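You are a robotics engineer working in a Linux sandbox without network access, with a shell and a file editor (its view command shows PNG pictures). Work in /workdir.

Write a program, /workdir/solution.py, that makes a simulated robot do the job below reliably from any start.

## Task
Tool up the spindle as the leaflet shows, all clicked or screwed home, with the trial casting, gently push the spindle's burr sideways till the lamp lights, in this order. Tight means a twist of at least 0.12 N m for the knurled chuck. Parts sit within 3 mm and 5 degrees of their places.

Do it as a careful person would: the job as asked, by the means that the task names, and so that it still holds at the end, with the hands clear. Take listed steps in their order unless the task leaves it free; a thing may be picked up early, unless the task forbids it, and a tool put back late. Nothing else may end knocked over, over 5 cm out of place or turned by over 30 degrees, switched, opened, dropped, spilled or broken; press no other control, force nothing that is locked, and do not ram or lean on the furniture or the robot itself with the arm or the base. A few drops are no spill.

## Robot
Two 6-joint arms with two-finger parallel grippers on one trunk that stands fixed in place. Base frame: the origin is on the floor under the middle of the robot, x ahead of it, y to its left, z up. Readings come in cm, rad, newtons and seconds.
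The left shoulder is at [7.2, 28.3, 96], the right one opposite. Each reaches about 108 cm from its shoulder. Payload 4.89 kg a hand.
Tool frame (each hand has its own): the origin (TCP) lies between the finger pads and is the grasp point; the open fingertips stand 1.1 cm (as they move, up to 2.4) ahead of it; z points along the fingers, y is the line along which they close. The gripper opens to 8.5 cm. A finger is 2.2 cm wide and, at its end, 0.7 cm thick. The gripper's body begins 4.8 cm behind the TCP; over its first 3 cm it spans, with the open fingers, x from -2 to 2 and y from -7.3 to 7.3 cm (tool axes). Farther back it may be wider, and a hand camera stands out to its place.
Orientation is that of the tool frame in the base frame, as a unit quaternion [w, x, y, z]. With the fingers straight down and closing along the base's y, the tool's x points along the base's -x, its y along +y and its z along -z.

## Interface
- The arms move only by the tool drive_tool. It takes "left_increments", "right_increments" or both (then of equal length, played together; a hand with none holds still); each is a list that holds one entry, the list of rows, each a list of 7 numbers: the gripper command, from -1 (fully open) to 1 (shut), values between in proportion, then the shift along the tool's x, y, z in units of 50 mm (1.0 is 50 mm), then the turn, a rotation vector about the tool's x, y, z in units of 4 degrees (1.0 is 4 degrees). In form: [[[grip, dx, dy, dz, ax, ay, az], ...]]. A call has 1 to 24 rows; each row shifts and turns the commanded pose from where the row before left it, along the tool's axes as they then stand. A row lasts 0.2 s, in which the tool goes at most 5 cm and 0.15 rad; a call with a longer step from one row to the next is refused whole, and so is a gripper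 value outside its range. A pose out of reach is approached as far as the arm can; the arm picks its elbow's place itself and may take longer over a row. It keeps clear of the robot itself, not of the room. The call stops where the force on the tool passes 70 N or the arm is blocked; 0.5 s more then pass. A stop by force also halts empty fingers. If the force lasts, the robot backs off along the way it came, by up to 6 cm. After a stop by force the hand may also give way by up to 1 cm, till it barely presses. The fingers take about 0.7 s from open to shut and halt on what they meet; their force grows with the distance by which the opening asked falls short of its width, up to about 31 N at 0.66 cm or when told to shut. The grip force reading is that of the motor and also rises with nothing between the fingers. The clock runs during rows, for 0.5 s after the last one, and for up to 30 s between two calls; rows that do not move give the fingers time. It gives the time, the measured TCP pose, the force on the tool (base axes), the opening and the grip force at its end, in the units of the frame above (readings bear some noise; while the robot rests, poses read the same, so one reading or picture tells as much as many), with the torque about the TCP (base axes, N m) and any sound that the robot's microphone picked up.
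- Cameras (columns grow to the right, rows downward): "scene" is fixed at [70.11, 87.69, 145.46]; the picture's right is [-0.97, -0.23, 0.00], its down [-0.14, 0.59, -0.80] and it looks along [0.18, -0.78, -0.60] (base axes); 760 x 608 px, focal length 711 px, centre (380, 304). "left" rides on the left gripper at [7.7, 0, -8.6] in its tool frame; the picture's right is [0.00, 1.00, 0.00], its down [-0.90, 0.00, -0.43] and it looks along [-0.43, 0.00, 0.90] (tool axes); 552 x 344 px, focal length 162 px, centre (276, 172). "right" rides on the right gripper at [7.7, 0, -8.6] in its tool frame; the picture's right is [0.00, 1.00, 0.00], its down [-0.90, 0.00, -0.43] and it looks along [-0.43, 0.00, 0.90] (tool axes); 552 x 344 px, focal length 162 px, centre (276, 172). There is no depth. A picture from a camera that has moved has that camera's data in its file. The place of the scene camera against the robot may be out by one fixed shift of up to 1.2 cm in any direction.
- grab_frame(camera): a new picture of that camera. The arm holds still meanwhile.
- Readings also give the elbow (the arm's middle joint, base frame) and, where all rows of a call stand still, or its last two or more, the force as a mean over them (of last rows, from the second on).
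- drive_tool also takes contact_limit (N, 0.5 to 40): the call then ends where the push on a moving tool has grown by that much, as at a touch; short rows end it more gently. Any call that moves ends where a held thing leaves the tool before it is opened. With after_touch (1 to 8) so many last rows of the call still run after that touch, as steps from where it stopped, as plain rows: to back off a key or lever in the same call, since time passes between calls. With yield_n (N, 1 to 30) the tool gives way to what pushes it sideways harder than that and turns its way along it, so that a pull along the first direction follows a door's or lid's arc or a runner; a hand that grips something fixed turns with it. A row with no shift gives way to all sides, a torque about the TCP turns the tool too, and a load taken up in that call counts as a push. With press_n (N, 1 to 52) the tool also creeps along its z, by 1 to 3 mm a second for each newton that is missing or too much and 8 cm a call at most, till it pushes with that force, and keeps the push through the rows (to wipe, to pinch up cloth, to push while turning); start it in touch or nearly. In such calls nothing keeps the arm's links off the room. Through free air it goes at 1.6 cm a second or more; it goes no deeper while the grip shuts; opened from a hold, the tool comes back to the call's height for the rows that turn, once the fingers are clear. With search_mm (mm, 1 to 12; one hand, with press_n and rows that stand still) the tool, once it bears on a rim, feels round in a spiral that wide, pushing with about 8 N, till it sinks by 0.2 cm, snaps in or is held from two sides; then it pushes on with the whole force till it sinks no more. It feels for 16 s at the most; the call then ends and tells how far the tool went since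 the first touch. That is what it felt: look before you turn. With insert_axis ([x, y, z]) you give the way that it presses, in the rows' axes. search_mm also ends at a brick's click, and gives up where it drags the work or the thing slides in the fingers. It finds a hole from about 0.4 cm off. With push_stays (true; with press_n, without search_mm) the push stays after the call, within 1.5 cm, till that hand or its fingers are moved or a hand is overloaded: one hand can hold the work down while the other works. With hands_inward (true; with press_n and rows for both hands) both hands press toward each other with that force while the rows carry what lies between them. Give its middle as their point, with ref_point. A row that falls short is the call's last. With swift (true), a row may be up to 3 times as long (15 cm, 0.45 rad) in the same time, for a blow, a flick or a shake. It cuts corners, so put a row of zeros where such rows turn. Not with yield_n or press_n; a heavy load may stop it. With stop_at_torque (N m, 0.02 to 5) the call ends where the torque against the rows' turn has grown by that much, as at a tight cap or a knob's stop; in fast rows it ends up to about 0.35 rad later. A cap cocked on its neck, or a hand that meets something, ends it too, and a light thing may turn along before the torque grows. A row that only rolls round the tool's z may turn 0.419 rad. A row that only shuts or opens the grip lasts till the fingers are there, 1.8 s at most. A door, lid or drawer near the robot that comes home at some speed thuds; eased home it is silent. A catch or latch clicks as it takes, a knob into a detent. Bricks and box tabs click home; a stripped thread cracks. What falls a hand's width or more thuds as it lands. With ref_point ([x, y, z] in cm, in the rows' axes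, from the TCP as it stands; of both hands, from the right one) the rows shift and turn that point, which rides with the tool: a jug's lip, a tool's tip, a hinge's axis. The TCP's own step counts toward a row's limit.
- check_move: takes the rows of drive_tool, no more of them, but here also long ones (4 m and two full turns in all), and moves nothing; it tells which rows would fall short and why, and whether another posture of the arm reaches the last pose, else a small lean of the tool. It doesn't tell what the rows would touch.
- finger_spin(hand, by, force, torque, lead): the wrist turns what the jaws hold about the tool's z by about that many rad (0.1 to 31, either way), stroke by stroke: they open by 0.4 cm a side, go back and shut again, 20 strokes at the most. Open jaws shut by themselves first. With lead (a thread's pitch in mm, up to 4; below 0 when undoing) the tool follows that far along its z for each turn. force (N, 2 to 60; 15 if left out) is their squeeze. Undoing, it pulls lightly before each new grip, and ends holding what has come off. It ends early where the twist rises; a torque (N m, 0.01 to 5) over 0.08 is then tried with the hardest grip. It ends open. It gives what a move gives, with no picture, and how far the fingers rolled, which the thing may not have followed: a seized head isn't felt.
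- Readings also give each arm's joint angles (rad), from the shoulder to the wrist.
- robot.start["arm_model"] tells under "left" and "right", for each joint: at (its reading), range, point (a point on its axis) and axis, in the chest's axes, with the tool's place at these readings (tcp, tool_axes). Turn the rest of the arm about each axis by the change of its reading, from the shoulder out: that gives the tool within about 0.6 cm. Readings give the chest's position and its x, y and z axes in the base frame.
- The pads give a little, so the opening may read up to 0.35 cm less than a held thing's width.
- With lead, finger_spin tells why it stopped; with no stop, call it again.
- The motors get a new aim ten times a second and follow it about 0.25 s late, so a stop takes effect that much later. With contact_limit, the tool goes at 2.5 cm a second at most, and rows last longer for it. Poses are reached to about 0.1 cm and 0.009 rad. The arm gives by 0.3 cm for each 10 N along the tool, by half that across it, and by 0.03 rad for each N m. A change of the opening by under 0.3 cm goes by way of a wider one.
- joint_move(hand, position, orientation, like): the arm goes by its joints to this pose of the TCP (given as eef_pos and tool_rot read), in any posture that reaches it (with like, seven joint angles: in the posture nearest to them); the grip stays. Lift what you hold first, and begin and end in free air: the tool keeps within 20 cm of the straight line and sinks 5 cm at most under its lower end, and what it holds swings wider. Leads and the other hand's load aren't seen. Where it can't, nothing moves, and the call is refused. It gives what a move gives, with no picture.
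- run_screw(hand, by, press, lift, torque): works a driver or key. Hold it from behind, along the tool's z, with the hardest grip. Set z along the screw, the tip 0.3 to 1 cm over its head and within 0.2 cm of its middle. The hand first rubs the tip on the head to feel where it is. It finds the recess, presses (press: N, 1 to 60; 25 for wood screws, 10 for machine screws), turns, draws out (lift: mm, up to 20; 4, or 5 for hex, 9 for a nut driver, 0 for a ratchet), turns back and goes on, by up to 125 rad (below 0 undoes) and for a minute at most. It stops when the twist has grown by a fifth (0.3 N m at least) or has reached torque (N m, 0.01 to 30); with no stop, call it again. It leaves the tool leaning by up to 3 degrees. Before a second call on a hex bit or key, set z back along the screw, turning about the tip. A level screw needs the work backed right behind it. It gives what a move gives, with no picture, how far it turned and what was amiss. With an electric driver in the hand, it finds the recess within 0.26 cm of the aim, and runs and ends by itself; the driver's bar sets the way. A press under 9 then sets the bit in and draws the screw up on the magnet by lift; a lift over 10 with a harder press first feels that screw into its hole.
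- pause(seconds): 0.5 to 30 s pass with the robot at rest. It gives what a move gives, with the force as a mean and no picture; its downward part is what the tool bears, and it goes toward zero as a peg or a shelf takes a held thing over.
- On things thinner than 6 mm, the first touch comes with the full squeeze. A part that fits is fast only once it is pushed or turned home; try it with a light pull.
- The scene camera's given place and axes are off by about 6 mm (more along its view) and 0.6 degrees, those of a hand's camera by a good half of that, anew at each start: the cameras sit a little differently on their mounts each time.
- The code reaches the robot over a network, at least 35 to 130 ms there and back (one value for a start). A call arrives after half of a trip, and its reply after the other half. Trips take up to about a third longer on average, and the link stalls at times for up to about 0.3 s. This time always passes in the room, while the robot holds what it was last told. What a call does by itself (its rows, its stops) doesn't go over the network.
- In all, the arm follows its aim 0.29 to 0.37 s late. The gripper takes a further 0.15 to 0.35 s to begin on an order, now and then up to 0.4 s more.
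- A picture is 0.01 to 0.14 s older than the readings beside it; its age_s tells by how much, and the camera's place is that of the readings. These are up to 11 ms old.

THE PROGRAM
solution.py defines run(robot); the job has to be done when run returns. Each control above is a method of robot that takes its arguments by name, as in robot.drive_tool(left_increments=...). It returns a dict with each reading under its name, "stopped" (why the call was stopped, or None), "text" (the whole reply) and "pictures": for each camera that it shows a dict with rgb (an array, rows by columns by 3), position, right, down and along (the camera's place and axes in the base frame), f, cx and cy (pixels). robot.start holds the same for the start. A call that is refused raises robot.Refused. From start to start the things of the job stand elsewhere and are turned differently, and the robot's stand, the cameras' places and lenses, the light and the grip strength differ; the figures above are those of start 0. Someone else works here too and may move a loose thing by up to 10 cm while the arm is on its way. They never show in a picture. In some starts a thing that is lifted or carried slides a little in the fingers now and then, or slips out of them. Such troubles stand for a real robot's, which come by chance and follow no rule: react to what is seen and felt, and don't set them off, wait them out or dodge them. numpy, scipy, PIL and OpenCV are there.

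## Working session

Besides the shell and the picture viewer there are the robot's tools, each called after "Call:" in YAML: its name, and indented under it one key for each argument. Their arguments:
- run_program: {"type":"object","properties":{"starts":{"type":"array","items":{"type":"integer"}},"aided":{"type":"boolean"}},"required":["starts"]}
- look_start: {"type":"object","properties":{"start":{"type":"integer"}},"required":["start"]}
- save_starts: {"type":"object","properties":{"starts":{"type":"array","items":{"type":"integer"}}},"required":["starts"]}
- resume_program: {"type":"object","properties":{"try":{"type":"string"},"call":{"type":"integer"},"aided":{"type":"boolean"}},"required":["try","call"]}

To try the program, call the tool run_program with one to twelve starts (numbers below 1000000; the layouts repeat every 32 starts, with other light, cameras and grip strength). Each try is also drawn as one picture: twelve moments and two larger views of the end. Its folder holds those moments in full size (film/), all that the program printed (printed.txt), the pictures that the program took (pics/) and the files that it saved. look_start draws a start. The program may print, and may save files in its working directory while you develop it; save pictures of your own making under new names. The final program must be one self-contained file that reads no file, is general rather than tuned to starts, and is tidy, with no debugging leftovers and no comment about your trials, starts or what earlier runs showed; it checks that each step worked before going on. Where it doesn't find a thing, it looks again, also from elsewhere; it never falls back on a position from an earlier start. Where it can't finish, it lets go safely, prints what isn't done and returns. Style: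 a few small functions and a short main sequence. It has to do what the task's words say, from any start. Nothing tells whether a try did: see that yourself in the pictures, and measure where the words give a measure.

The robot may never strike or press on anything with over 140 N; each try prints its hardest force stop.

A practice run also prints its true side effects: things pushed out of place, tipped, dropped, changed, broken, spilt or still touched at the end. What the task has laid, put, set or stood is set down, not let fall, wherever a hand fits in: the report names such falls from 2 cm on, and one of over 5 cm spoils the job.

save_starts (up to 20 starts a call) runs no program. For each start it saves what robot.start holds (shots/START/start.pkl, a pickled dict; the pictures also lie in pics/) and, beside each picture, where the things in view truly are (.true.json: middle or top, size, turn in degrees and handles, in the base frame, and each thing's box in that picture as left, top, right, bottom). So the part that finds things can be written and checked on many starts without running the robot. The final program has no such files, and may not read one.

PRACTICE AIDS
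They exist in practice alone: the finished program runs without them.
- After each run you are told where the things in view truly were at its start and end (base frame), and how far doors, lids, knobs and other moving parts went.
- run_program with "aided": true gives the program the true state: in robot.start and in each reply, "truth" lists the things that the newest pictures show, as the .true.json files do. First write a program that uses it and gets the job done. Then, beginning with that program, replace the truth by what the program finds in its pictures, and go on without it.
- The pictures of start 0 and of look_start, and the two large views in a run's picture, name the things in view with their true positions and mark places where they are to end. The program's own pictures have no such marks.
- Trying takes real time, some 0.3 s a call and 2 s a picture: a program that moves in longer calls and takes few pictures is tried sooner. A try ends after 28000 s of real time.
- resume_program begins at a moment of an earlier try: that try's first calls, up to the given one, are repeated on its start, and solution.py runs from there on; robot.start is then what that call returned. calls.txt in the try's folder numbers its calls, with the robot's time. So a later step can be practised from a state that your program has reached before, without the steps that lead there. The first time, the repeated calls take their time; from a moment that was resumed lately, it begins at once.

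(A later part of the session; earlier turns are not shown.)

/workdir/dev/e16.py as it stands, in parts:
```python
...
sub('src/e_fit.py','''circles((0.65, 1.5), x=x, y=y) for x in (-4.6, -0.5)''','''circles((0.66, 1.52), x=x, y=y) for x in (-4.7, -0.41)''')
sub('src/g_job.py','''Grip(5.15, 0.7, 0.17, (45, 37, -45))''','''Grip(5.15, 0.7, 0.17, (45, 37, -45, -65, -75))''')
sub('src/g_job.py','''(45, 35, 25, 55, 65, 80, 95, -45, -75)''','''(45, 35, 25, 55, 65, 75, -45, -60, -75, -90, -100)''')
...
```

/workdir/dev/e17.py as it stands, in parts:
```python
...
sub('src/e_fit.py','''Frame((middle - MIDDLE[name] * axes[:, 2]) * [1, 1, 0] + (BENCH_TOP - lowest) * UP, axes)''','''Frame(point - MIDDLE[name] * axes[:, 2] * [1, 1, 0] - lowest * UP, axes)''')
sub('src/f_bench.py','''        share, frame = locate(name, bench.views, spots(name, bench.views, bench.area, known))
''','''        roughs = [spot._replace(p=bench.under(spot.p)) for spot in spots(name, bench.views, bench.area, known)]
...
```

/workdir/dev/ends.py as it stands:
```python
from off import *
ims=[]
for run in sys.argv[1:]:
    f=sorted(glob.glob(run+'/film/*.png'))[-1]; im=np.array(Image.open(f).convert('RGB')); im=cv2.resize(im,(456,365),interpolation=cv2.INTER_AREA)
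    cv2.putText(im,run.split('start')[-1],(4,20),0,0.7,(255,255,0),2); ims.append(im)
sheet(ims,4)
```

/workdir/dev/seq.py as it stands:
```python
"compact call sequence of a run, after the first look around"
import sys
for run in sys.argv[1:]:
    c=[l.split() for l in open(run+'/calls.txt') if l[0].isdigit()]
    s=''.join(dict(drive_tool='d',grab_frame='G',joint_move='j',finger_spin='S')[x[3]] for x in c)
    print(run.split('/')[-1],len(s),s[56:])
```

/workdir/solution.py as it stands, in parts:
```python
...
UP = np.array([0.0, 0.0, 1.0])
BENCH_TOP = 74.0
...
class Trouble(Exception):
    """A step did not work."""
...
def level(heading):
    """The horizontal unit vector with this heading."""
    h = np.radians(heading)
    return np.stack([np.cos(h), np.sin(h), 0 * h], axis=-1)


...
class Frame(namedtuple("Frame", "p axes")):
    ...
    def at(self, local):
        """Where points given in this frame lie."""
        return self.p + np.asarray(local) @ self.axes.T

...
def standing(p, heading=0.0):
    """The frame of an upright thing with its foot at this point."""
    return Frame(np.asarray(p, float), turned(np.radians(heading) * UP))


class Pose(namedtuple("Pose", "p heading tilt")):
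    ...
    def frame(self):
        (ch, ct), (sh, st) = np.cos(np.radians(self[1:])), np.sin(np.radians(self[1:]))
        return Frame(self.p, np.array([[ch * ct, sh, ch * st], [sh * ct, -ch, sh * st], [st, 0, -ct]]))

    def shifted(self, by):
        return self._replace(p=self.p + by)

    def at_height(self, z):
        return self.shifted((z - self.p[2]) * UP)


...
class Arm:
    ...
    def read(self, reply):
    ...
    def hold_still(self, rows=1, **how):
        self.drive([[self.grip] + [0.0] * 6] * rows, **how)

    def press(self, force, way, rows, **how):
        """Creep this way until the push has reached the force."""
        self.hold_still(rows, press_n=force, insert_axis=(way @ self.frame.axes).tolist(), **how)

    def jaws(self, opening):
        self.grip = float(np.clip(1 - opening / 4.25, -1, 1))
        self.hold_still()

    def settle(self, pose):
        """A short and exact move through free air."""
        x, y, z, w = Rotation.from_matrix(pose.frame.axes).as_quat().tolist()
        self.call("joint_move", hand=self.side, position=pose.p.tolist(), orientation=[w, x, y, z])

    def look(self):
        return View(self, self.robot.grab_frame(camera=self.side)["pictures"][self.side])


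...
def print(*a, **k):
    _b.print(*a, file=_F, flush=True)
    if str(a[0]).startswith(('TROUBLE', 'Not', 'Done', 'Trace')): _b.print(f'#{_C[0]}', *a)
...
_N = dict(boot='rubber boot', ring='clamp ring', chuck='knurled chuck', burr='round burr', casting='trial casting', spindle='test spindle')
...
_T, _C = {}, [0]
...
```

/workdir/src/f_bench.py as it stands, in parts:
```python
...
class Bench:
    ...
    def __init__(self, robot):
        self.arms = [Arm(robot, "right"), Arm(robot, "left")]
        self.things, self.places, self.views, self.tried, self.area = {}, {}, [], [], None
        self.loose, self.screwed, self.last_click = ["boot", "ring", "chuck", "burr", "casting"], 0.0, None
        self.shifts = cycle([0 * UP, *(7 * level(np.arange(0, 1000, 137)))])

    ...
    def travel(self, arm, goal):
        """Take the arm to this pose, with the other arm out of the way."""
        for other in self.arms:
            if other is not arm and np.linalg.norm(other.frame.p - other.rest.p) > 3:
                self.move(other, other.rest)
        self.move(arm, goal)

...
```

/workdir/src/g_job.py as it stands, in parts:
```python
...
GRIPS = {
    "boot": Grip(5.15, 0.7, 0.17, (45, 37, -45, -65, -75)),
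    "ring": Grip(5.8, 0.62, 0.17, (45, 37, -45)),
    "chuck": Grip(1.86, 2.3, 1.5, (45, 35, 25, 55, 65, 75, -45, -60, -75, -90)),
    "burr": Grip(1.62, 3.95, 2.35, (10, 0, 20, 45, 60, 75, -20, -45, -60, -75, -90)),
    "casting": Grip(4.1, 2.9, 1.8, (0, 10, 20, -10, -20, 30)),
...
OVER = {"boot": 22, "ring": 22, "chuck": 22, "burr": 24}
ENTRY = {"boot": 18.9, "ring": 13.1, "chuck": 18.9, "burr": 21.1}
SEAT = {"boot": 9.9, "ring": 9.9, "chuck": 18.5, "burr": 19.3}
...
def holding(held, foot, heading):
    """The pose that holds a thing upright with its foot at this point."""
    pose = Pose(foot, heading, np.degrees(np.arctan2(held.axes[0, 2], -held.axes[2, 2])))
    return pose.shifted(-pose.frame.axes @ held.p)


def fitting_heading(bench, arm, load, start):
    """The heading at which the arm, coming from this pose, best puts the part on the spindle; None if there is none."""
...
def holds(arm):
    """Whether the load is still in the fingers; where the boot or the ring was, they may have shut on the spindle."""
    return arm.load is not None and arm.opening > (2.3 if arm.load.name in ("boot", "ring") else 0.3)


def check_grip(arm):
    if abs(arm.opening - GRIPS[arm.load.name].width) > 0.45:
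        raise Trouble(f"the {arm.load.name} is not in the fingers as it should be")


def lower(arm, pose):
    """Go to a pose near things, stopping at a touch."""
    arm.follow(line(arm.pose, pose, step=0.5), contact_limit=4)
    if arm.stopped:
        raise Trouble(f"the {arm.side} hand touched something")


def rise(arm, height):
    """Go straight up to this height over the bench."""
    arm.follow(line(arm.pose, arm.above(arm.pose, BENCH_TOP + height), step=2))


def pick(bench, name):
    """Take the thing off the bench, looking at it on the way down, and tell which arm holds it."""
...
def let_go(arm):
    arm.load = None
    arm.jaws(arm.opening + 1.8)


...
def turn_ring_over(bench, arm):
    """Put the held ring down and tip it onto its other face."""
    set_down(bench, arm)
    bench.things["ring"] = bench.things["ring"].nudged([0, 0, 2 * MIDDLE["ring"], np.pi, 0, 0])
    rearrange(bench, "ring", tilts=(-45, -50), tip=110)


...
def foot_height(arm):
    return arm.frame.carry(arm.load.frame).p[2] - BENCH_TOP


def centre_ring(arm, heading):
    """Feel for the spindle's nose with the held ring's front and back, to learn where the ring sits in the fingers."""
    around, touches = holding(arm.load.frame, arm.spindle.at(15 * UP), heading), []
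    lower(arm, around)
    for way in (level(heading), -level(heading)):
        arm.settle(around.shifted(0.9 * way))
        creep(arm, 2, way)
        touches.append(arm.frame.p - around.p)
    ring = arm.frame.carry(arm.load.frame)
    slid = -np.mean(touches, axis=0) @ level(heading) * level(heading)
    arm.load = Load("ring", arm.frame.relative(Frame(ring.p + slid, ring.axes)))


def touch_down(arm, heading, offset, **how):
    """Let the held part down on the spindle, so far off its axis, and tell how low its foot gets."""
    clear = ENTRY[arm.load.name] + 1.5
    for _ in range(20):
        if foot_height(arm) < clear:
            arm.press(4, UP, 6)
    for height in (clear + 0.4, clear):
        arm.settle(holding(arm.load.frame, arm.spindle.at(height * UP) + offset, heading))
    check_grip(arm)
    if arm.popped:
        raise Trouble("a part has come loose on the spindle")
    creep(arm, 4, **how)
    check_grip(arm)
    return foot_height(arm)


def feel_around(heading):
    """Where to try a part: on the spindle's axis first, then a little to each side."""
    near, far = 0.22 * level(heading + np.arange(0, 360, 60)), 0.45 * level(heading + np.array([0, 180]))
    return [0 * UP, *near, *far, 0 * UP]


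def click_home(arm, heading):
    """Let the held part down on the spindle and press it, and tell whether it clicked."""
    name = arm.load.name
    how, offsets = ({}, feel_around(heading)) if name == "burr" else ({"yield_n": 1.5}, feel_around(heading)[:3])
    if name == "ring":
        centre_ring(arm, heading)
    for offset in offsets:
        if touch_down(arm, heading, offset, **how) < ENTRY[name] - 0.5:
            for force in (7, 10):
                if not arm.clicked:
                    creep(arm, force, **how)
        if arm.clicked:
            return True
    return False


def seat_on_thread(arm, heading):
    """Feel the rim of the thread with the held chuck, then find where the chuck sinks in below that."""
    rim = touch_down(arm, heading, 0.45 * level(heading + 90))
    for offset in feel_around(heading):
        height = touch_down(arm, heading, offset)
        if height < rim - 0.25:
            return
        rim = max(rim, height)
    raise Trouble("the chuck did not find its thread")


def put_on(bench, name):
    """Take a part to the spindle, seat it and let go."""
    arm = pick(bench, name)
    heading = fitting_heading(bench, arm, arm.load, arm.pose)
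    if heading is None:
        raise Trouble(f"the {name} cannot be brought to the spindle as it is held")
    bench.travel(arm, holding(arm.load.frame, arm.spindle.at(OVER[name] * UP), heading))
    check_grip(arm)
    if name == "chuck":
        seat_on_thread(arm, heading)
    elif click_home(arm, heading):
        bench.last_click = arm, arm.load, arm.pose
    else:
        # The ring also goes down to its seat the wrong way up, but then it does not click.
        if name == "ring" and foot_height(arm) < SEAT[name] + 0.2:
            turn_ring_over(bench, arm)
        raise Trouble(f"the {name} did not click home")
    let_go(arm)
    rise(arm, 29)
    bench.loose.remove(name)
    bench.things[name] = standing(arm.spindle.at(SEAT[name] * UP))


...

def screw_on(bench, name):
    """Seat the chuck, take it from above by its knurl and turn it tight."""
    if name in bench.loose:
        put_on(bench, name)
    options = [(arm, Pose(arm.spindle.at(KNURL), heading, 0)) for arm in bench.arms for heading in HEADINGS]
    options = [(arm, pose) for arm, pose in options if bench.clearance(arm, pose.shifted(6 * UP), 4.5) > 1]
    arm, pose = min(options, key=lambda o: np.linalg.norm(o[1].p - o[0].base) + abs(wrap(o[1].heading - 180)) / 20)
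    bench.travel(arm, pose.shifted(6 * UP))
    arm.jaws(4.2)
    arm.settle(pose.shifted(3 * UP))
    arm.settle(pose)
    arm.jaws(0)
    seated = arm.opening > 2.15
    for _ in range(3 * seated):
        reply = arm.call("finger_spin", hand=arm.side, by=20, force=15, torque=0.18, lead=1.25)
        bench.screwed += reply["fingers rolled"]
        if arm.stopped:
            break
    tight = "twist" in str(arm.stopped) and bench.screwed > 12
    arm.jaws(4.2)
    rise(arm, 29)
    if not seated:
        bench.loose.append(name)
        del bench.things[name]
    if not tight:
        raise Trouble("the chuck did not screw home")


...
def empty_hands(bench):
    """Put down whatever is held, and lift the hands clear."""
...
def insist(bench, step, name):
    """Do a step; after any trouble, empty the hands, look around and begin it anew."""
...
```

```bash
cd /workdir; cp dev/solution_068.py solution.py; cp -r src src_old13; grep -n -A4 '"spindle":' src/e_fit.py | head -12; python3 - <<'E'
p='src/g_job.py'; s=open(p).read()
def rep(a,b):
    global s
    assert s.count(a)==1,a
    s=s.replace(a,b)
rep('''    """Whether the load is still in the fingers; where the boot or the ring was, they may have shut on the spindle."""
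    return arm.load is not None and arm.opening > (2.3 if arm.load.name in ("boot", "ring") else 0.3)
''','''    """Whether the load is still in the fingers, and not the nose in place of the boot or the boot for the ring."""
    return arm.load is not None and arm.opening > {"boot": 2.3, "ring": 5.35}.get(arm.load.name, 0.3)
''')
rep('''    for way in (level(heading), -level(heading)):
        arm.settle(''','''    for way in (level(heading), -level(heading)):
        check_grip(arm)
        arm.settle(''')
rep('''    for height in (clear + 0.4, clear):
        arm.settle(''','''    for height in (clear + 0.4, clear):
        check_grip(arm)
        arm.settle(''')
a=s.index('def click_home('); b=s.index('def seat_on_thread(')
s=s[:a]+'''def click_home(arm, heading):
    """Let the held part down on the spindle, unless it is there already, press it, and tell whether it clicked."""
    def pressed_home():
        for force in (7, 10):
            if not arm.clicked and foot_height(arm) < ENTRY[name] - 0.5:
                creep(arm, force, **how)
        return arm.clicked

    name = arm.load.name
    how, offsets = ({}, feel_around(heading)) if name == "burr" else ({"yield_n": 1.5}, feel_around(heading)[:3])
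    if pressed_home():
        return True
    if name == "ring":
        centre_ring(arm, heading)
    for offset in offsets:
        touch_down(arm, heading, offset, **how)
        if pressed_home():
            return True
    check_grip(arm)
    return False


'''+s[b:]
a=s.index('def put_on('); b=s.index('def screw_on(')
s=s[:a]+'''def bring(bench, name):
    """Take a part from the bench to above the spindle, and tell the arm and its heading."""
    arm = pick(bench, name)
    heading, arm.clicked = fitting_heading(bench, arm, arm.load, arm.pose), False
    if heading is None:
        raise Trouble(f"the {name} cannot be brought to the spindle as it is held")
    bench.seatings[name] = arm, arm.load, holding(arm.load.frame, arm.spindle.at(SEAT[name] * UP), heading)
    bench.travel(arm, holding(arm.load.frame, arm.spindle.at(OVER[name] * UP), heading))
    check_grip(arm)
    return arm, heading


def take_at_seat(bench, name):
    """Feel for a part on its seat and take hold of it as it was last held; tell the arm and its heading."""
    arm, load, pose = bench.seatings[name]
    bench.travel(arm, pose.at_height(BENCH_TOP + 29))
    arm.jaws(GRIPS[name].width + 1.8)
    lower(arm, pose.shifted(0.5 * UP))
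    arm.settle(pose.shifted(0.1 * UP))
    arm.jaws(0)
    if abs(arm.opening - GRIPS[name].width) > 0.35:
        let_go(arm)
        raise Trouble(f"the {name} is lost")
    arm.load = load
    return arm, pose.heading


def put_on(bench, name):
    """Seat a part and let go; one that has left the hand and is not on the bench may have fallen onto its seat."""
    fetch = take_at_seat if name in bench.seatings and name not in bench.things else bring
    arm, heading = fetch(bench, name)
    if name == "chuck":
        seat_on_thread(arm, heading)
    elif click_home(arm, heading):
        bench.last_click, bench.seatings[name] = name, (arm, arm.load, arm.pose)
    else:
        # The ring also goes down to its seat the wrong way up, but then it does not click.
        if name == "ring" and foot_height(arm) < SEAT[name] + 0.2:
            turn_ring_over(bench, arm)
        raise Trouble(f"the {name} did not click home")
    let_go(arm)
    rise(arm, 29)
    bench.loose.remove(name)
    bench.things[name] = standing(arm.spindle.at(SEAT[name] * UP))


def press_again(bench):
    """Press the part that clicked last home once more."""
    empty_hands(bench)
    arm, _ = take_at_seat(bench, bench.last_click)
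    creep(arm, 10, yield_n=1.5)
    for either in bench.arms:
        either.popped = False
    let_go(arm)
    rise(arm, 29)
    if arm.popped:
        raise Trouble(f"the {bench.last_click} has left its seat")


'''+s[b:]
open(p,'w').write(s)
p='src/f_bench.py'; s=open(p).read()
rep("self.things, self.places, self.views, self.tried, self.area = {}, {}, [], [], None","self.things, self.places, self.seatings, self.views, self.tried, self.area = {}, {}, {}, [], [], None")
open(p,'w').write(s)
E
awk 'length>120' src/*.py; cd dev; timeout 300 python3 fake.py 0 | tail -3
cat > x23.py <<'E'
ATTEMPTS = 3
_creep = creep; _left = {'boot': 16.5, 'ring': 14.0, 'chuck': 18.7, 'burr': 20.7}
def creep(arm, force, way=-UP, **how):
    n = arm.load and arm.load.name
    if n in _left and way[2] < 0 and np.linalg.norm((arm.frame.p - arm.spindle.p)[:2]) < 3:
        arm.clicked = False
        for i in range(8):
            arm.press(force, way, 4, **how)
            if foot_height(arm) < _left[n]:
                print('Done staging', n, foot_height(arm)); del _left[n]
                arm.jaws(arm.opening + 1.5); arm.hold_still(3)
                if n in ('chuck', 'burr'): rise(arm, 29)
                arm.jaws(0); arm.look(); print('Done opening', arm.opening, arm.clicked, [(k,t['centre'],t.get('tilt')) for k,t in _T.items() if k==_N[n]]); return
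        return
    _creep(arm, force, way, **how)
def go(b):
    try:
        for step, n in ((put_on,'boot'),(put_on,'ring'),(screw_on,'chuck'),(put_on,'burr')):
            insist(b, step, n); print('Done', n)
    except Trouble as e: print('Not done', e)
    empty_hands(b)
E
grep grab ../runs/070_start192/calls.txt | sed -n 24,27p; python3 mk2.py 070_start192 x23.py boot ring chuck burr casting
```

```text
13:    "spindle": [Solid(np.array(list(product((-11, 11), (-7, 7), (0, 1.4)))), "cool", 1.39),
14-                Solid(circles((3.35, 1.4), (3.35, 2)), "dark", 1, 1.5),
15-                Solid(circles((2.9, 8.9), (2.9, 9.9)), "green", 9.89),
16-                Solid(circles((0.96, 11), (0.96, 17.9)), "dark", 12.5, 17.5)],
17-    "block": [Solid(np.array(list(product((-6.5, 6.5), (-2, 2), (0, 1.8)))), "cool", 1.79)],
0 911 4.5 ['boot r20/45/2', 'ring r30/45/2', 'chuck l-30/45/2', 'burr l10/10/2', 'casting l263/0/2'] ok
57 108.0 s grab_frame
59 110.3 s grab_frame
65 134.0 s grab_frame
67 136.2 s grab_frame
{'spindle': array([80.1,  8. , 74. ]), 'casting': array([85.8, 27.5, 74. ]), 'leaflet': array([115.5,  29.8,  74. ]), 'boot': array([ 72.1, -27.3,  74. ]), 'block': array([ 91.4, -20.8,  74. ]), 'ring': array([ 72.7, -14.7,  74. ]), 'chuck': array([97. , 13.3, 74. ]), 'burr': array([90. , 15.4, 74. ])}
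```

Call:
resume_program:
  try: "070_start192"
  call: 59
  aided: true

```text
start 192: the program ran to its end; ended at 764 s after 305 calls; force stops 0; side effects: none; picture: runs/074_start192/film.png
truly, at the start (base frame, cm): rubber boot middle [72.2, -27.5, 75.6], turned -175.0 degrees; clamp ring middle [72.8, -14.9, 74.5], turned 118.0 degrees; knurled chuck middle [97.0, 13.2, 75.6], turned -36.0 degrees; round burr middle [90.0, 15.4, 76.4], turned 91.0 degrees; trial casting middle [85.8, 27.5, 76.3], turned 173.0 degrees; test spindle middle [80.0, 8.0, 79.4], turned -90.0 degrees; test spindle nose middle [80.0, 8.0, 88.5], turned to 0.0 degrees (shut -4.0, open 4.0); test spindle gimbal middle [80.0, 8.0, 84.6], turned to 0.0 degrees (shut -4.0, open 4.0)
truly, at the end (base frame, cm): rubber boot middle [80.0, 8.0, 85.5], turned -141.0 degrees; clamp ring middle [80.0, 8.0, 84.5], turned 138.0 degrees; knurled chuck middle [80.0, 8.0, 93.5], turned -41.0 degrees; round burr middle [80.0, 8.0, 95.7], turned 91.0 degrees; trial casting middle [85.8, 27.5, 76.3], turned 173.0 degrees; test spindle middle [80.0, 8.0, 79.4], turned -90.0 degrees; test spindle nose middle [80.0, 8.0, 88.5], turned to -0.0 degrees (shut -4.0, open 4.0); tapered burr middle [91.5, -17.0, 76.9], turned -90.0 degrees; barrel burr middle [91.5, -25.0, 76.8], turned -90.0 degrees
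truly, parts that move: test spindle nose turns from -4 (shut) to 4 (open) degrees: 0 at the start, -0.3 to 0.3 on the way, -0 at the end; test spindle gimbal turns from -4 (shut) to 4 (open) degrees: 0 at the start, -0.3 to 0.3 on the way, -0 at the end
#25 Done staging boot 16.367857028236443
#29 Done opening 1.97 False [('rubber boot', [80.0, 8.0, 85.6], 0)]
#29 TROUBLE the boot is not in the fingers as it should be
#67 Done boot
#94 Done staging ring 13.921729146942482
#98 Done opening 1.98 False [('clamp ring', [80.0, 8.0, 84.6], 0)]
#98 TROUBLE the ring is not in the fingers as it should be
#137 Done ring
#169 Done staging chuck 18.51453386920437
#174 Done opening 0.01 False [('knurled chuck', [80.0, 8.0, 94.1], 0)]
#174 TROUBLE the chuck is not in the fingers as it should be
#233 Done chuck
#254 Done staging burr 20.600104277813273
#259 Done opening 0.0 False [('round burr', [80.0, 8.0, 95.8], 0)]
#259 TROUBLE the burr is not in the fingers as it should be
#299 Done burr
```

```bash
cd /workdir; grep -E "heard|twist" runs/074_start192/log.txt | sed -E 's/p\[.*foot/ foot/' | cut -c1-200; cat src/*.py > solution.py; cp solution.py dev/solution_075.py; python3 -m py_compile solution.py; python3 -m pyflakes solution.py 2>&1 | head; grep -nE "print|open\(|truth" solution.py
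```

```text
  #64 t231.6 r drive10 press=7 yield=1.5  foot [-0.02 -0.03  9.92] heard: snap
  #134 t362.2 r drive10 press=7 yield=1.5  foot [-0.02 -0.04  9.9 ] heard: snap
  #230 t638.4 l finge0 by=20 torqu=0.18 p[80.01  8.02 94.24] h-179 t1 F[ 0.1 -0.1 -0.5] w3.55  fingers rolled: 6.301 / strokes: 5 / stopped: the twist at the wrist rose to the torque asked for
  #296 t754.9 l drive10 press=7  foot [ 0.02 -0.02 19.3 ] heard: snap
python3.13: No module named pyflakes
1295:        print(f"Not done, because {trouble}: {', '.join(words for words, *_ in to_do)}.")
```

Call:
run_program:
  starts: [203,204,205,206,207,208,209,210,211,212,213,214]

```text
start 203: the program ran to its end; ended at 709 s after 297 calls; force stops 0; side effects: none; picture: runs/075_start203/film.png
truly, at the start (base frame, cm): rubber boot middle [65.3, -21.5, 75.6], turned 112.0 degrees; clamp ring middle [90.5, -7.1, 74.5], turned -36.0 degrees; knurled chuck middle [70.3, -35.4, 75.6], turned 90.0 degrees; round burr middle [83.1, -10.7, 76.4], turned -42.0 degrees; trial casting middle [81.6, 33.4, 76.3], turned 117.0 degrees; test spindle middle [75.0, -2.0, 79.4], turned -90.0 degrees; test spindle nose middle [75.0, -2.0, 88.5], turned to 0.0 degrees (shut -4.0, open 4.0); test spindle gimbal middle [75.0, -2.0, 84.6], turned to 0.0 degrees (shut -4.0, open 4.0); tapered burr middle [86.5, -27.0, 76.9], turned -90.0 degrees; barrel burr middle [86.5, -35.0, 76.8], turned -90.0 degrees
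truly, at the end (base frame, cm): rubber boot middle [75.0, -2.0, 85.5], turned 143.0 degrees; clamp ring middle [75.0, -2.0, 84.5], turned -36.0 degrees; knurled chuck middle [75.0, -2.0, 93.5], turned 133.0 degrees; round burr middle [75.0, -2.0, 95.7], turned -32.0 degrees; trial casting middle [81.7, 33.4, 76.3], turned 117.0 degrees; test spindle middle [75.0, -2.0, 79.4], turned -90.0 degrees
truly, parts that move: test spindle nose turns from -4 (shut) to 4 (open) degrees: 0 at the start, -0.6 to 0.1 on the way, -0 at the end; test spindle gimbal turns from -4 (shut) to 4 (open) degrees: 0 at the start, -0.3 to 1.2 on the way, -0 at the end

start 204: the program ran to its end; ended at 558 s after 217 calls; force stops 0; side effects: none; picture: runs/075_start204/film.png
truly, at the start (base frame, cm): rubber boot middle [96.9, 2.6, 75.6], turned 167.0 degrees; clamp ring middle [75.0, -25.5, 74.5], turned -16.0 degrees; knurled chuck middle [71.6, -36.3, 75.6], turned 13.0 degrees; round burr middle [90.2, -14.3, 76.4], turned 171.0 degrees; trial casting middle [81.0, 42.3, 76.3], turned -126.0 degrees; test spindle middle [80.0, 3.0, 79.4], turned -90.0 degrees; test spindle nose middle [80.0, 3.0, 88.5], turned to 0.0 degrees (shut -4.0, open 4.0); barrel burr middle [91.5, -30.0, 76.8], turned -90.0 degrees
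truly, at the end (base frame, cm): rubber boot middle [80.0, 3.0, 85.5], turned 167.0 degrees; clamp ring middle [80.0, 3.0, 84.5], turned 13.0 degrees; knurled chuck middle [80.0, 3.0, 93.5], turned 53.0 degrees; round burr middle [80.0, 3.0, 95.7], turned -169.0 degrees; trial casting middle [81.0, 42.3, 76.3], turned -126.0 degrees; test spindle middle [80.0, 3.0, 79.4], turned -90.0 degrees
truly, parts that move: test spindle nose turns from -4 (shut) to 4 (open) degrees: 0 at the start, -0.2 to 0.3 on the way, -0 at the end; test spindle gimbal turns from -4 (shut) to 4 (open) degrees: 0 at the start, -0.3 to 1 on the way, 1 at the end

start 205: the program ran to its end; ended at 550 s after 217 calls; force stops 0; side effects: none; picture: runs/075_start205/film.png
truly, at the start (base frame, cm): rubber boot middle [67.4, -32.1, 75.6], turned 91.0 degrees; clamp ring middle [89.7, 5.6, 74.5], turned -173.0 degrees; knurled chuck middle [93.0, -12.3, 75.6], turned -8.0 degrees; round burr middle [83.7, -37.4, 76.4], turned -156.0 degrees; trial casting middle [84.1, 23.0, 76.3], turned -35.0 degrees; test spindle middle [75.0, -2.0, 79.4], turned -90.0 degrees; test spindle nose middle [75.0, -2.0, 88.5], turned to 0.0 degrees (shut -4.0, open 4.0); barrel burr middle [86.5, -35.0, 76.8], turned -90.0 degrees; test spindle gimbal middle [75.0, -2.0, 84.6], turned to 0.0 degrees (shut -4.0, open 4.0); tapered burr middle [86.5, -27.0, 76.9], turned -90.0 degrees
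truly, at the end (base frame, cm): rubber boot middle [75.0, -2.0, 85.5], turned 130.0 degrees; clamp ring middle [75.0, -2.0, 84.5], turned 167.0 degrees; knurled chuck middle [75.0, -2.0, 93.5], turned 12.0 degrees; round burr middle [75.0, -2.0, 95.7], turned -146.0 degrees; trial casting middle [84.1, 23.0, 76.3], turned -35.0 degrees; test spindle middle [75.0, -2.0, 79.4], turned -90.0 degrees
truly, parts that move: test spindle nose turns from -4 (shut) to 4 (open) degrees: 0 at the start, -0.3 to 0.2 on the way, -0 at the end; test spindle gimbal turns from -4 (shut) to 4 (open) degrees: 0 at the start, -0.2 to 1.4 on the way, -0.1 at the end

start 206: the program ran to its end; ended at 555 s after 218 calls; force stops 0; side effects: none; picture: runs/075_start206/film.png
truly, at the start (base frame, cm): rubber boot middle [100.0, -6.5, 75.6], turned 103.0 degrees; clamp ring middle [82.0, -41.6, 74.5], turned -143.0 degrees; knurled chuck middle [77.3, -21.6, 75.6], turned -164.0 degrees; round burr middle [93.8, -6.7, 76.4], turned -84.0 degrees; trial casting middle [84.8, 26.5, 76.3], turned 166.0 degrees; test spindle middle [80.0, 3.0, 79.4], turned -90.0 degrees; test spindle nose middle [80.0, 3.0, 88.5], turned to 0.0 degrees (shut -4.0, open 4.0); test spindle gimbal middle [80.0, 3.0, 84.6], turned to 0.0 degrees (shut -4.0, open 4.0); barrel burr middle [91.5, -30.0, 76.8], turned -90.0 degrees; tapered burr middle [91.5, -22.0, 76.9], turned -90.0 degrees
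truly, at the end (base frame, cm): rubber boot middle [80.0, 3.0, 85.5], turned 103.0 degrees; clamp ring middle [80.0, 3.0, 84.5], turned -102.0 degrees; knurled chuck middle [80.0, 3.0, 93.5], turned -128.0 degrees; round burr middle [80.0, 3.0, 95.7], turned -64.0 degrees; trial casting middle [84.7, 26.5, 76.3], turned 166.0 degrees; test spindle middle [80.0, 3.0, 79.4], turned -90.0 degrees
truly, parts that move: test spindle nose turns from -4 (shut) to 4 (open) degrees: 0 at the start, -0.3 to 0.4 on the way, 0 at the end; test spindle gimbal turns from -4 (shut) to 4 (open) degrees: 0 at the start, -0.4 to 1.1 on the way, -0.1 at the end

start 207: the program ran to its end; ended at 834 s after 385 calls; force stops 0; side effects: ts boot on the floor; picture: runs/075_start207/film.png
truly, at the start (base frame, cm): rubber boot middle [79.0, -21.6, 75.6], turned -101.0 degrees; clamp ring middle [72.2, -35.4, 74.5], turned -140.0 degrees; knurled chuck middle [86.5, -5.7, 75.6], turned 98.0 degrees; round burr middle [99.9, -9.2, 76.4], turned -106.0 degrees; trial casting middle [74.5, 32.0, 76.3], turned -16.0 degrees; test spindle middle [75.0, -2.0, 79.4], turned -90.0 degrees; test spindle nose middle [75.0, -2.0, 88.5], turned to 0.0 degrees (shut -4.0, open 4.0); test spindle gimbal middle [75.0, -2.0, 84.6], turned to 0.0 degrees (shut -4.0, open 4.0); barrel burr middle [86.5, -35.0, 76.8], turned -90.0 degrees; tapered burr middle [86.5, -27.0, 76.9], turned -90.0 degrees
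truly, at the end (base frame, cm): rubber boot middle [79.8, -18.8, 2.2], turned 38.0 degrees; clamp ring middle [72.2, -35.4, 74.5], turned -140.0 degrees; knurled chuck middle [86.5, -5.7, 75.6], turned 98.0 degrees; round burr middle [99.9, -9.2, 76.4], turned -106.0 degrees; trial casting middle [74.5, 32.0, 76.3], turned -16.0 degrees; test spindle middle [75.0, -2.0, 79.4], turned -90.0 degrees
truly, parts that move: test spindle nose turns from -4 (shut) to 4 (open) degrees: 0 at the start, 0 to 0 on the way, 0 at the end; test spindle gimbal turns from -4 (shut) to 4 (open) degrees: 0 at the start, 0 to 0 on the way, 0 at the end
Not done, because the boot is lost: click the boot home, click the ring home, screw the chuck tight, click the burr home, push the burr till the lamp lights, put the casting back.

start 208: the program ran to its end; ended at 539 s after 213 calls; force stops 0; side effects: none; picture: runs/075_start208/film.png
truly, at the start (base frame, cm): rubber boot middle [69.1, -28.9, 75.6], turned -58.0 degrees; clamp ring middle [88.4, -11.7, 74.5], turned 30.0 degrees; knurled chuck middle [99.7, -35.3, 75.6], turned -66.0 degrees; round burr middle [92.1, 1.4, 76.4], turned 139.0 degrees; trial casting middle [73.4, 26.0, 76.3], turned 92.0 degrees; test spindle middle [75.0, -2.0, 79.4], turned -90.0 degrees; test spindle nose middle [75.0, -2.0, 88.5], turned to 0.0 degrees (shut -4.0, open 4.0); test spindle gimbal middle [75.0, -2.0, 84.6], turned to 0.0 degrees (shut -4.0, open 4.0); barrel burr middle [86.5, -35.0, 76.8], turned -90.0 degrees; tapered burr middle [86.5, -27.0, 76.9], turned -90.0 degrees
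truly, at the end (base frame, cm): rubber boot middle [75.0, -2.0, 85.5], turned -28.0 degrees; clamp ring middle [75.0, -2.0, 84.5], turned 50.0 degrees; knurled chuck middle [75.0, -2.0, 93.5], turned -19.0 degrees; round burr middle [75.0, -2.0, 95.7], turned 119.0 degrees; trial casting middle [73.4, 26.1, 76.3], turned 92.0 degrees; test spindle middle [75.0, -2.0, 79.4], turned -90.0 degrees
truly, parts that move: test spindle nose turns from -4 (shut) to 4 (open) degrees: 0 at the start, -0.5 to 0.2 on the way, -0 at the end; test spindle gimbal turns from -4 (shut) to 4 (open) degrees: 0 at the start, -0.3 to 1.1 on the way, -0 at the end

start 209: the program ran to its end; ended at 553 s after 216 calls; force stops 0; side effects: none; picture: runs/075_start209/film.png
truly, at the start (base frame, cm): rubber boot middle [64.9, -23.6, 75.6], turned 155.0 degrees; clamp ring middle [68.8, -10.0, 74.5], turned -87.0 degrees; knurled chuck middle [94.3, -25.6, 75.6], turned -116.0 degrees; round burr middle [84.8, -33.2, 76.4], turned -135.0 degrees; trial casting middle [70.3, 37.4, 76.3], turned -118.0 degrees; test spindle middle [75.0, 8.0, 79.4], turned -90.0 degrees; test spindle nose middle [75.0, 8.0, 88.5], turned to 0.0 degrees (shut -4.0, open 4.0); test spindle gimbal middle [75.0, 8.0, 84.6], turned to 0.0 degrees (shut -4.0, open 4.0); barrel burr middle [86.5, -25.0, 76.8], turned -90.0 degrees; tapered burr middle [86.5, -17.0, 76.9], turned -90.0 degrees
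truly, at the end (base frame, cm): rubber boot middle [75.0, 8.0, 85.5], turned -175.0 degrees; clamp ring middle [75.0, 8.0, 84.5], turned -67.0 degrees; knurled chuck middle [75.0, 8.0, 93.5], turned -83.0 degrees; round burr middle [75.0, 8.0, 95.7], turned -94.0 degrees; trial casting middle [70.1, 37.4, 76.3], turned -118.0 degrees; test spindle middle [75.0, 8.0, 79.4], turned -90.0 degrees
truly, parts that move: test spindle nose turns from -4 (shut) to 4 (open) degrees: 0 at the start, -0.3 to 0.1 on the way, -0 at the end; test spindle gimbal turns from -4 (shut) to 4 (open) degrees: 0 at the start, -0.2 to 1 on the way, -0 at the end

start 210: the program ran to its end; ended at 551 s after 215 calls; force stops 0; side effects: none; picture: runs/075_start210/film.png
truly, at the start (base frame, cm): rubber boot middle [79.8, -13.1, 75.6], turned -38.0 degrees; clamp ring middle [73.7, -23.3, 74.5], turned -64.0 degrees; knurled chuck middle [85.2, -38.5, 75.6], turned 45.0 degrees; round burr middle [91.5, -0.4, 76.4], turned 109.0 degrees; trial casting middle [80.2, 35.0, 76.3], turned 94.0 degrees; test spindle middle [75.0, 3.0, 79.4], turned -90.0 degrees; test spindle nose middle [75.0, 3.0, 88.5], turned to 0.0 degrees (shut -4.0, open 4.0); test spindle gimbal middle [75.0, 3.0, 84.6], turned to 0.0 degrees (shut -4.0, open 4.0)
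truly, at the end (base frame, cm): rubber boot middle [75.0, 3.0, 85.5], turned -38.0 degrees; clamp ring middle [75.0, 3.0, 84.5], turned -33.0 degrees; knurled chuck middle [75.0, 3.0, 93.5], turned 93.0 degrees; round burr middle [75.0, 3.0, 95.7], turned 129.0 degrees; trial casting middle [80.5, 35.0, 76.3], turned 94.0 degrees; test spindle middle [75.0, 3.0, 79.4], turned -90.0 degrees
truly, parts that move: test spindle nose turns from -4 (shut) to 4 (open) degrees: 0 at the start, -0.4 to 0.2 on the way, -0 at the end; test spindle gimbal turns from -4 (shut) to 4 (open) degrees: 0 at the start, -0.2 to 1.1 on the way, -0.1 at the end

start 211: the program ran to its end; ended at 571 s after 223 calls; force stops 0; side effects: none; picture: runs/075_start211/film.png
truly, at the start (base frame, cm): rubber boot middle [78.4, -16.2, 75.6], turned 47.0 degrees; clamp ring middle [93.6, 1.9, 74.5], turned -20.0 degrees; knurled chuck middle [96.5, -6.3, 75.6], turned -96.0 degrees; round burr middle [76.7, -25.2, 76.4], turned 85.0 degrees; trial casting middle [76.0, 39.1, 76.3], turned 154.0 degrees; test spindle middle [75.0, 13.0, 79.4], turned -90.0 degrees; test spindle nose middle [75.0, 13.0, 88.5], turned to 0.0 degrees (shut -4.0, open 4.0)
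truly, at the end (base frame, cm): rubber boot middle [75.0, 13.0, 85.5], turned 47.0 degrees; clamp ring middle [75.0, 13.0, 84.5], turned -20.0 degrees; knurled chuck middle [75.0, 13.0, 93.5], turned -90.0 degrees; round burr middle [75.0, 13.0, 95.7], turned 114.0 degrees; trial casting middle [76.0, 39.1, 76.3], turned 153.0 degrees; test spindle middle [75.0, 13.0, 79.4], turned -90.0 degrees
truly, parts that move: test spindle nose turns from -4 (shut) to 4 (open) degrees: 0 at the start, -0.2 to 0.1 on the way, -0 at the end; test spindle gimbal turns from -4 (shut) to 4 (open) degrees: 0 at the start, 0 to 1.1 on the way, 1.1 at the end

start 212: the program ran to its end; ended at 546 s after 215 calls; force stops 0; side effects: none; picture: runs/075_start212/film.png
truly, at the start (base frame, cm): rubber boot middle [96.0, -6.9, 75.6], turned 32.0 degrees; clamp ring middle [82.8, -22.1, 74.5], turned -60.0 degrees; knurled chuck middle [91.4, -36.1, 75.6], turned -5.0 degrees; round burr middle [75.1, -11.4, 76.4], turned -80.0 degrees; trial casting middle [90.8, 31.3, 76.3], turned 67.0 degrees; test spindle middle [85.0, 8.0, 79.4], turned -90.0 degrees; test spindle nose middle [85.0, 8.0, 88.5], turned to 0.0 degrees (shut -4.0, open 4.0); test spindle gimbal middle [85.0, 8.0, 84.6], turned to 0.0 degrees (shut -4.0, open 4.0); barrel burr middle [96.5, -25.0, 76.8], turned -90.0 degrees
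truly, at the end (base frame, cm): rubber boot middle [85.0, 8.0, 85.5], turned 32.0 degrees; clamp ring middle [85.0, 8.0, 84.5], turned -30.0 degrees; knurled chuck middle [85.0, 8.0, 93.5], turned 42.0 degrees; round burr middle [85.0, 8.0, 95.7], turned -80.0 degrees; trial casting middle [90.7, 31.5, 76.3], turned 68.0 degrees; test spindle middle [85.0, 8.0, 79.4], turned -90.0 degrees
truly, parts that move: test spindle nose turns from -4 (shut) to 4 (open) degrees: 0 at the start, -0.2 to 0.3 on the way, -0 at the end; test spindle gimbal turns from -4 (shut) to 4 (open) degrees: 0 at the start, -0.3 to 1.2 on the way, -0 at the end

start 213: the program ran to its end; ended at 558 s after 218 calls; force stops 0; side effects: none; picture: runs/075_start213/film.png
truly, at the start (base frame, cm): rubber boot middle [78.1, -14.4, 75.6], turned 108.0 degrees; clamp ring middle [91.2, 7.2, 74.5], turned -25.0 degrees; knurled chuck middle [72.9, -0.8, 75.6], turned -141.0 degrees; round burr middle [83.6, 3.3, 76.4], turned 8.0 degrees; trial casting middle [74.3, 45.0, 76.3], turned -63.0 degrees; test spindle middle [75.0, 18.0, 79.4], turned -90.0 degrees; test spindle nose middle [75.0, 18.0, 88.5], turned to 0.0 degrees (shut -4.0, open 4.0); test spindle gimbal middle [75.0, 18.0, 84.6], turned to 0.0 degrees (shut -4.0, open 4.0); barrel burr middle [86.5, -15.0, 76.8], turned -90.0 degrees
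truly, at the end (base frame, cm): rubber boot middle [75.0, 18.0, 85.5], turned 138.0 degrees; clamp ring middle [75.0, 18.0, 84.5], turned -24.0 degrees; knurled chuck middle [75.0, 18.0, 93.5], turned -116.0 degrees; round burr middle [75.0, 18.0, 95.7], turned 8.0 degrees; trial casting middle [74.4, 44.9, 76.3], turned -63.0 degrees; test spindle middle [75.0, 18.0, 79.4], turned -90.0 degrees
truly, parts that move: test spindle nose turns from -4 (shut) to 4 (open) degrees: 0 at the start, -0.1 to 0.2 on the way, -0 at the end; test spindle gimbal turns from -4 (shut) to 4 (open) degrees: 0 at the start, -0.2 to 1.1 on the way, -0.1 at the end

start 214: the program ran to its end; ended at 547 s after 213 calls; force stops 0; side effects: none; picture: runs/075_start214/film.png
truly, at the start (base frame, cm): rubber boot middle [88.3, 2.8, 75.6], turned -146.0 degrees; clamp ring middle [89.0, -14.2, 74.5], turned -104.0 degrees; knurled chuck middle [81.1, -18.7, 75.6], turned 54.0 degrees; round burr middle [77.2, -27.1, 76.4], turned 88.0 degrees; trial casting middle [73.1, 24.4, 76.3], turned 128.0 degrees; test spindle middle [75.0, -2.0, 79.4], turned -90.0 degrees; test spindle nose middle [75.0, -2.0, 88.5], turned to 0.0 degrees (shut -4.0, open 4.0); tapered burr middle [86.5, -27.0, 76.9], turned -90.0 degrees
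truly, at the end (base frame, cm): rubber boot middle [75.0, -2.0, 85.5], turned -156.0 degrees; clamp ring middle [75.0, -2.0, 84.5], turned -85.0 degrees; knurled chuck middle [75.0, -2.0, 93.5], turned 81.0 degrees; round burr middle [75.0, -2.0, 95.7], turned 108.0 degrees; trial casting middle [73.0, 24.4, 76.3], turned 128.0 degrees; test spindle middle [75.0, -2.0, 79.4], turned -90.0 degrees
truly, parts that move: test spindle nose turns from -4 (shut) to 4 (open) degrees: 0 at the start, -0.3 to 0.4 on the way, -0 at the end; test spindle gimbal turns from -4 (shut) to 4 (open) degrees: 0 at the start, 0 to 1 on the way, 1 at the end
```

```bash
cd /workdir; cmp solution.py dev/solution_075.py && echo same; wc -c runs/075_*/printed.txt | awk '$1>0'; python3 dev/seq.py runs/075_*; python3 dev/ends.py runs/075_*; cp dev/v.png dev/v_ends075.png; for s in 203 207; do grep grab runs/075_start$s/calls.txt | awk '{printf "%s ", $1}'; echo; done; sed -n 66,84p runs/075_start207/calls.txt | tr '\n' ';'
```

```text
same
180 runs/075_start207/printed.txt
180 total
075_start203 297 dGddddddGdGdGjddGdddjjdddddddddddddGdGdGjddGddddjdddjdddjjdddddddddGdGdGjddGdddjjddddjjdddddddjjdSSddddddGdGdGjddGddjjdddddddGdGdGjddGddddddddddGdGdGdGdGdddGdGdGdGddGdGdGjddGddGddGddddddddddddGdGdGdGdGddGdGdGdGdddGdGdGjddGddGdddddddddddddddd
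075_start204 217 GdGdddddGdGdGjddGdddjjddddddddddddGdGdGjddGddddjdddjdddjjdddddddGdGdGjddGdddjjddddjjddddddddjjdSSdddddGdGdGjddGdddjjddddddddddGdGdGjddGddGddGdddGdddddddddddddddd
075_start205 217 dGddddddGdGdGjddGdddjjdddddddddddddGdGdGjddGddddjdddjdddjjddddddddGdGdGjddGdddjjddddjjdddddddjjdSSddddGdGdGjddGdddjjddddddddGdGdGjddGdddGddGddddGdddddddddddddddd
075_start206 218 GdGddddddGdGdGjddGdddjjddddddddddddddGdGdGjddGddddjdddjdddjjdddddddGdGdGjddGdddjjddddjjddddddddjjdSSdddddGdGdGjddGdddjjddddddddGdGdGjddGddGddGdddGdddddddddddddddd
075_start207 385 dGddddddGdGdGjddGdddddddddGdGdGdGdGdddGdGdGdGddddddjdddddddddGdGdGdGdGddGdGdGdGdddddjdddddddddGdGdGdGdGddGdGdGdGdddddjddddddddddGdGdGdGdGddGdGdGdGdddddjdddddddddGdGdGdGdGddGdGdGdGdddddjdddddddddGdGdGdGdGdddGdGdGdGddddddjdddddddddGdGdGdGdGddGdGdGdGdddddjdddddddddGdGdGdGdGddGdGdGdGdddddjdddddddddGdGdGdGdGddGdGdGdGdddddjdddddddddd
075_start208 213 dGddddddGdGdGjddGdddjjddddddddddddGdGdGjddGddddjdddjdddjjdddddddGdGdGjddGdddjjddddjjdddddddjjdSSdddddGdGdGjddGdddjjddddddddGdGdGjddGddGddGddGdddddddddddddddd
075_start209 216 GdGddddddGdGdGjddGdddjjddddddddddddddGdGdGjddGdddjdddjdddjjdddddddGdGdGjddGdddjjddddjjddddddddjjdSSddddddGdGdGjddGdddjjddddddddGdGdGjddGdGddGddGdddddddddddddddd
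075_start210 215 GdGdddddGdGdGjddGdddjjddddddddddddGdGdGjddGddddjdddjdddjjdddddddGdGdGjddGdddjjddddjjddddddddjjdSSdddddGdGdGjddGdddjjddddddddGdGdGjddGddGddGdddGdddddddddddddddd
075_start211 223 GdGddddddGdGdGjddGdddjjddddddddddddddGdGdGjddGddddjdddjdddjjddddddddddGdGdGjddGdddjjddddjjdddddddddjjdSSddddddGdGdGjddGdddjjddddddddGdGdGjddGddGddGdddGdddddddddddddddd
075_start212 215 GdGdddddGdGdGjddGddjjddddddddddddddGdGdGjddGddddjdddjdddjjdddddddGdGdGjddGdddjjddddjjddddddddjjdSSdddddGdGdGjddGdddjjddddddddGdGdGjddGdGddGddGddddddddddddddddd
075_start213 218 GdGdddddGdGdGjddGdddjjdddddddddddddGdGdGjddGddddjddjddjjdddddddddGdGdGjddGdddjjddddjjddddddddjjdSSdddddGdGdGjddGdddjjdddddddddGdGdGjddGdddGddGdddGdddddddddddddddd
075_start214 213 dGdddddGdGdGjddGddjjdddddddddddddGdGdGjddGddddjdddjdddjjdddddddGdGdGjddGddjjddddjjdddddddjjdSSddddddGdGdGjddGdddjjddddddddGdGdGjddGddGddGdddGdddddddddddddddd
4 6 9 11 15 17 19 22 24 26 28 30 32 34 36 39 41 43 46 48 50 52 54 56 58 65 67 69 73 92 94 96 100 124 126 128 132 162 164 166 170 182 184 186 190 201 203 205 207 209 213 215 217 219 222 224 226 230 233 236 249 251 253 255 257 260 262 264 266 270 272 274 278 281 
4 6 9 11 15 17 19 22 24 26 28 30 32 34 36 39 41 43 46 48 50 52 54 56 58 65 67 69 73 83 85 87 89 91 95 97 99 101 118 120 122 124 126 129 131 133 135 151 153 155 157 159 162 164 166 168 185 187 189 191 193 196 198 200 202 218 220 222 224 226 229 231 233 235 251 253 255 257 259 263 265 267 269 286 288 290 292 294 297 299 301 303 319 321 323 325 327 330 332 334 336 352 354 356 358 360 363 365 367 369 
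66 147.8 s drive_tool;67 147.9 s grab_frame;68 149.9 s drive_tool;69 150.1 s grab_frame;70 151.2 s joint_move;71 153.7 s drive_tool;72 155.0 s drive_tool;73 155.1 s grab_frame;74 159.6 s drive_tool;75 160.6 s drive_tool;76 162.1 s drive_tool;77 163.5 s drive_tool;78 165.0 s drive_tool;79 166.0 s drive_tool;80 167.0 s drive_tool;81 168.1 s drive_tool;82 170.4 s drive_tool;83 170.6 s grab_frame;84 173.1 s drive_tool;
```

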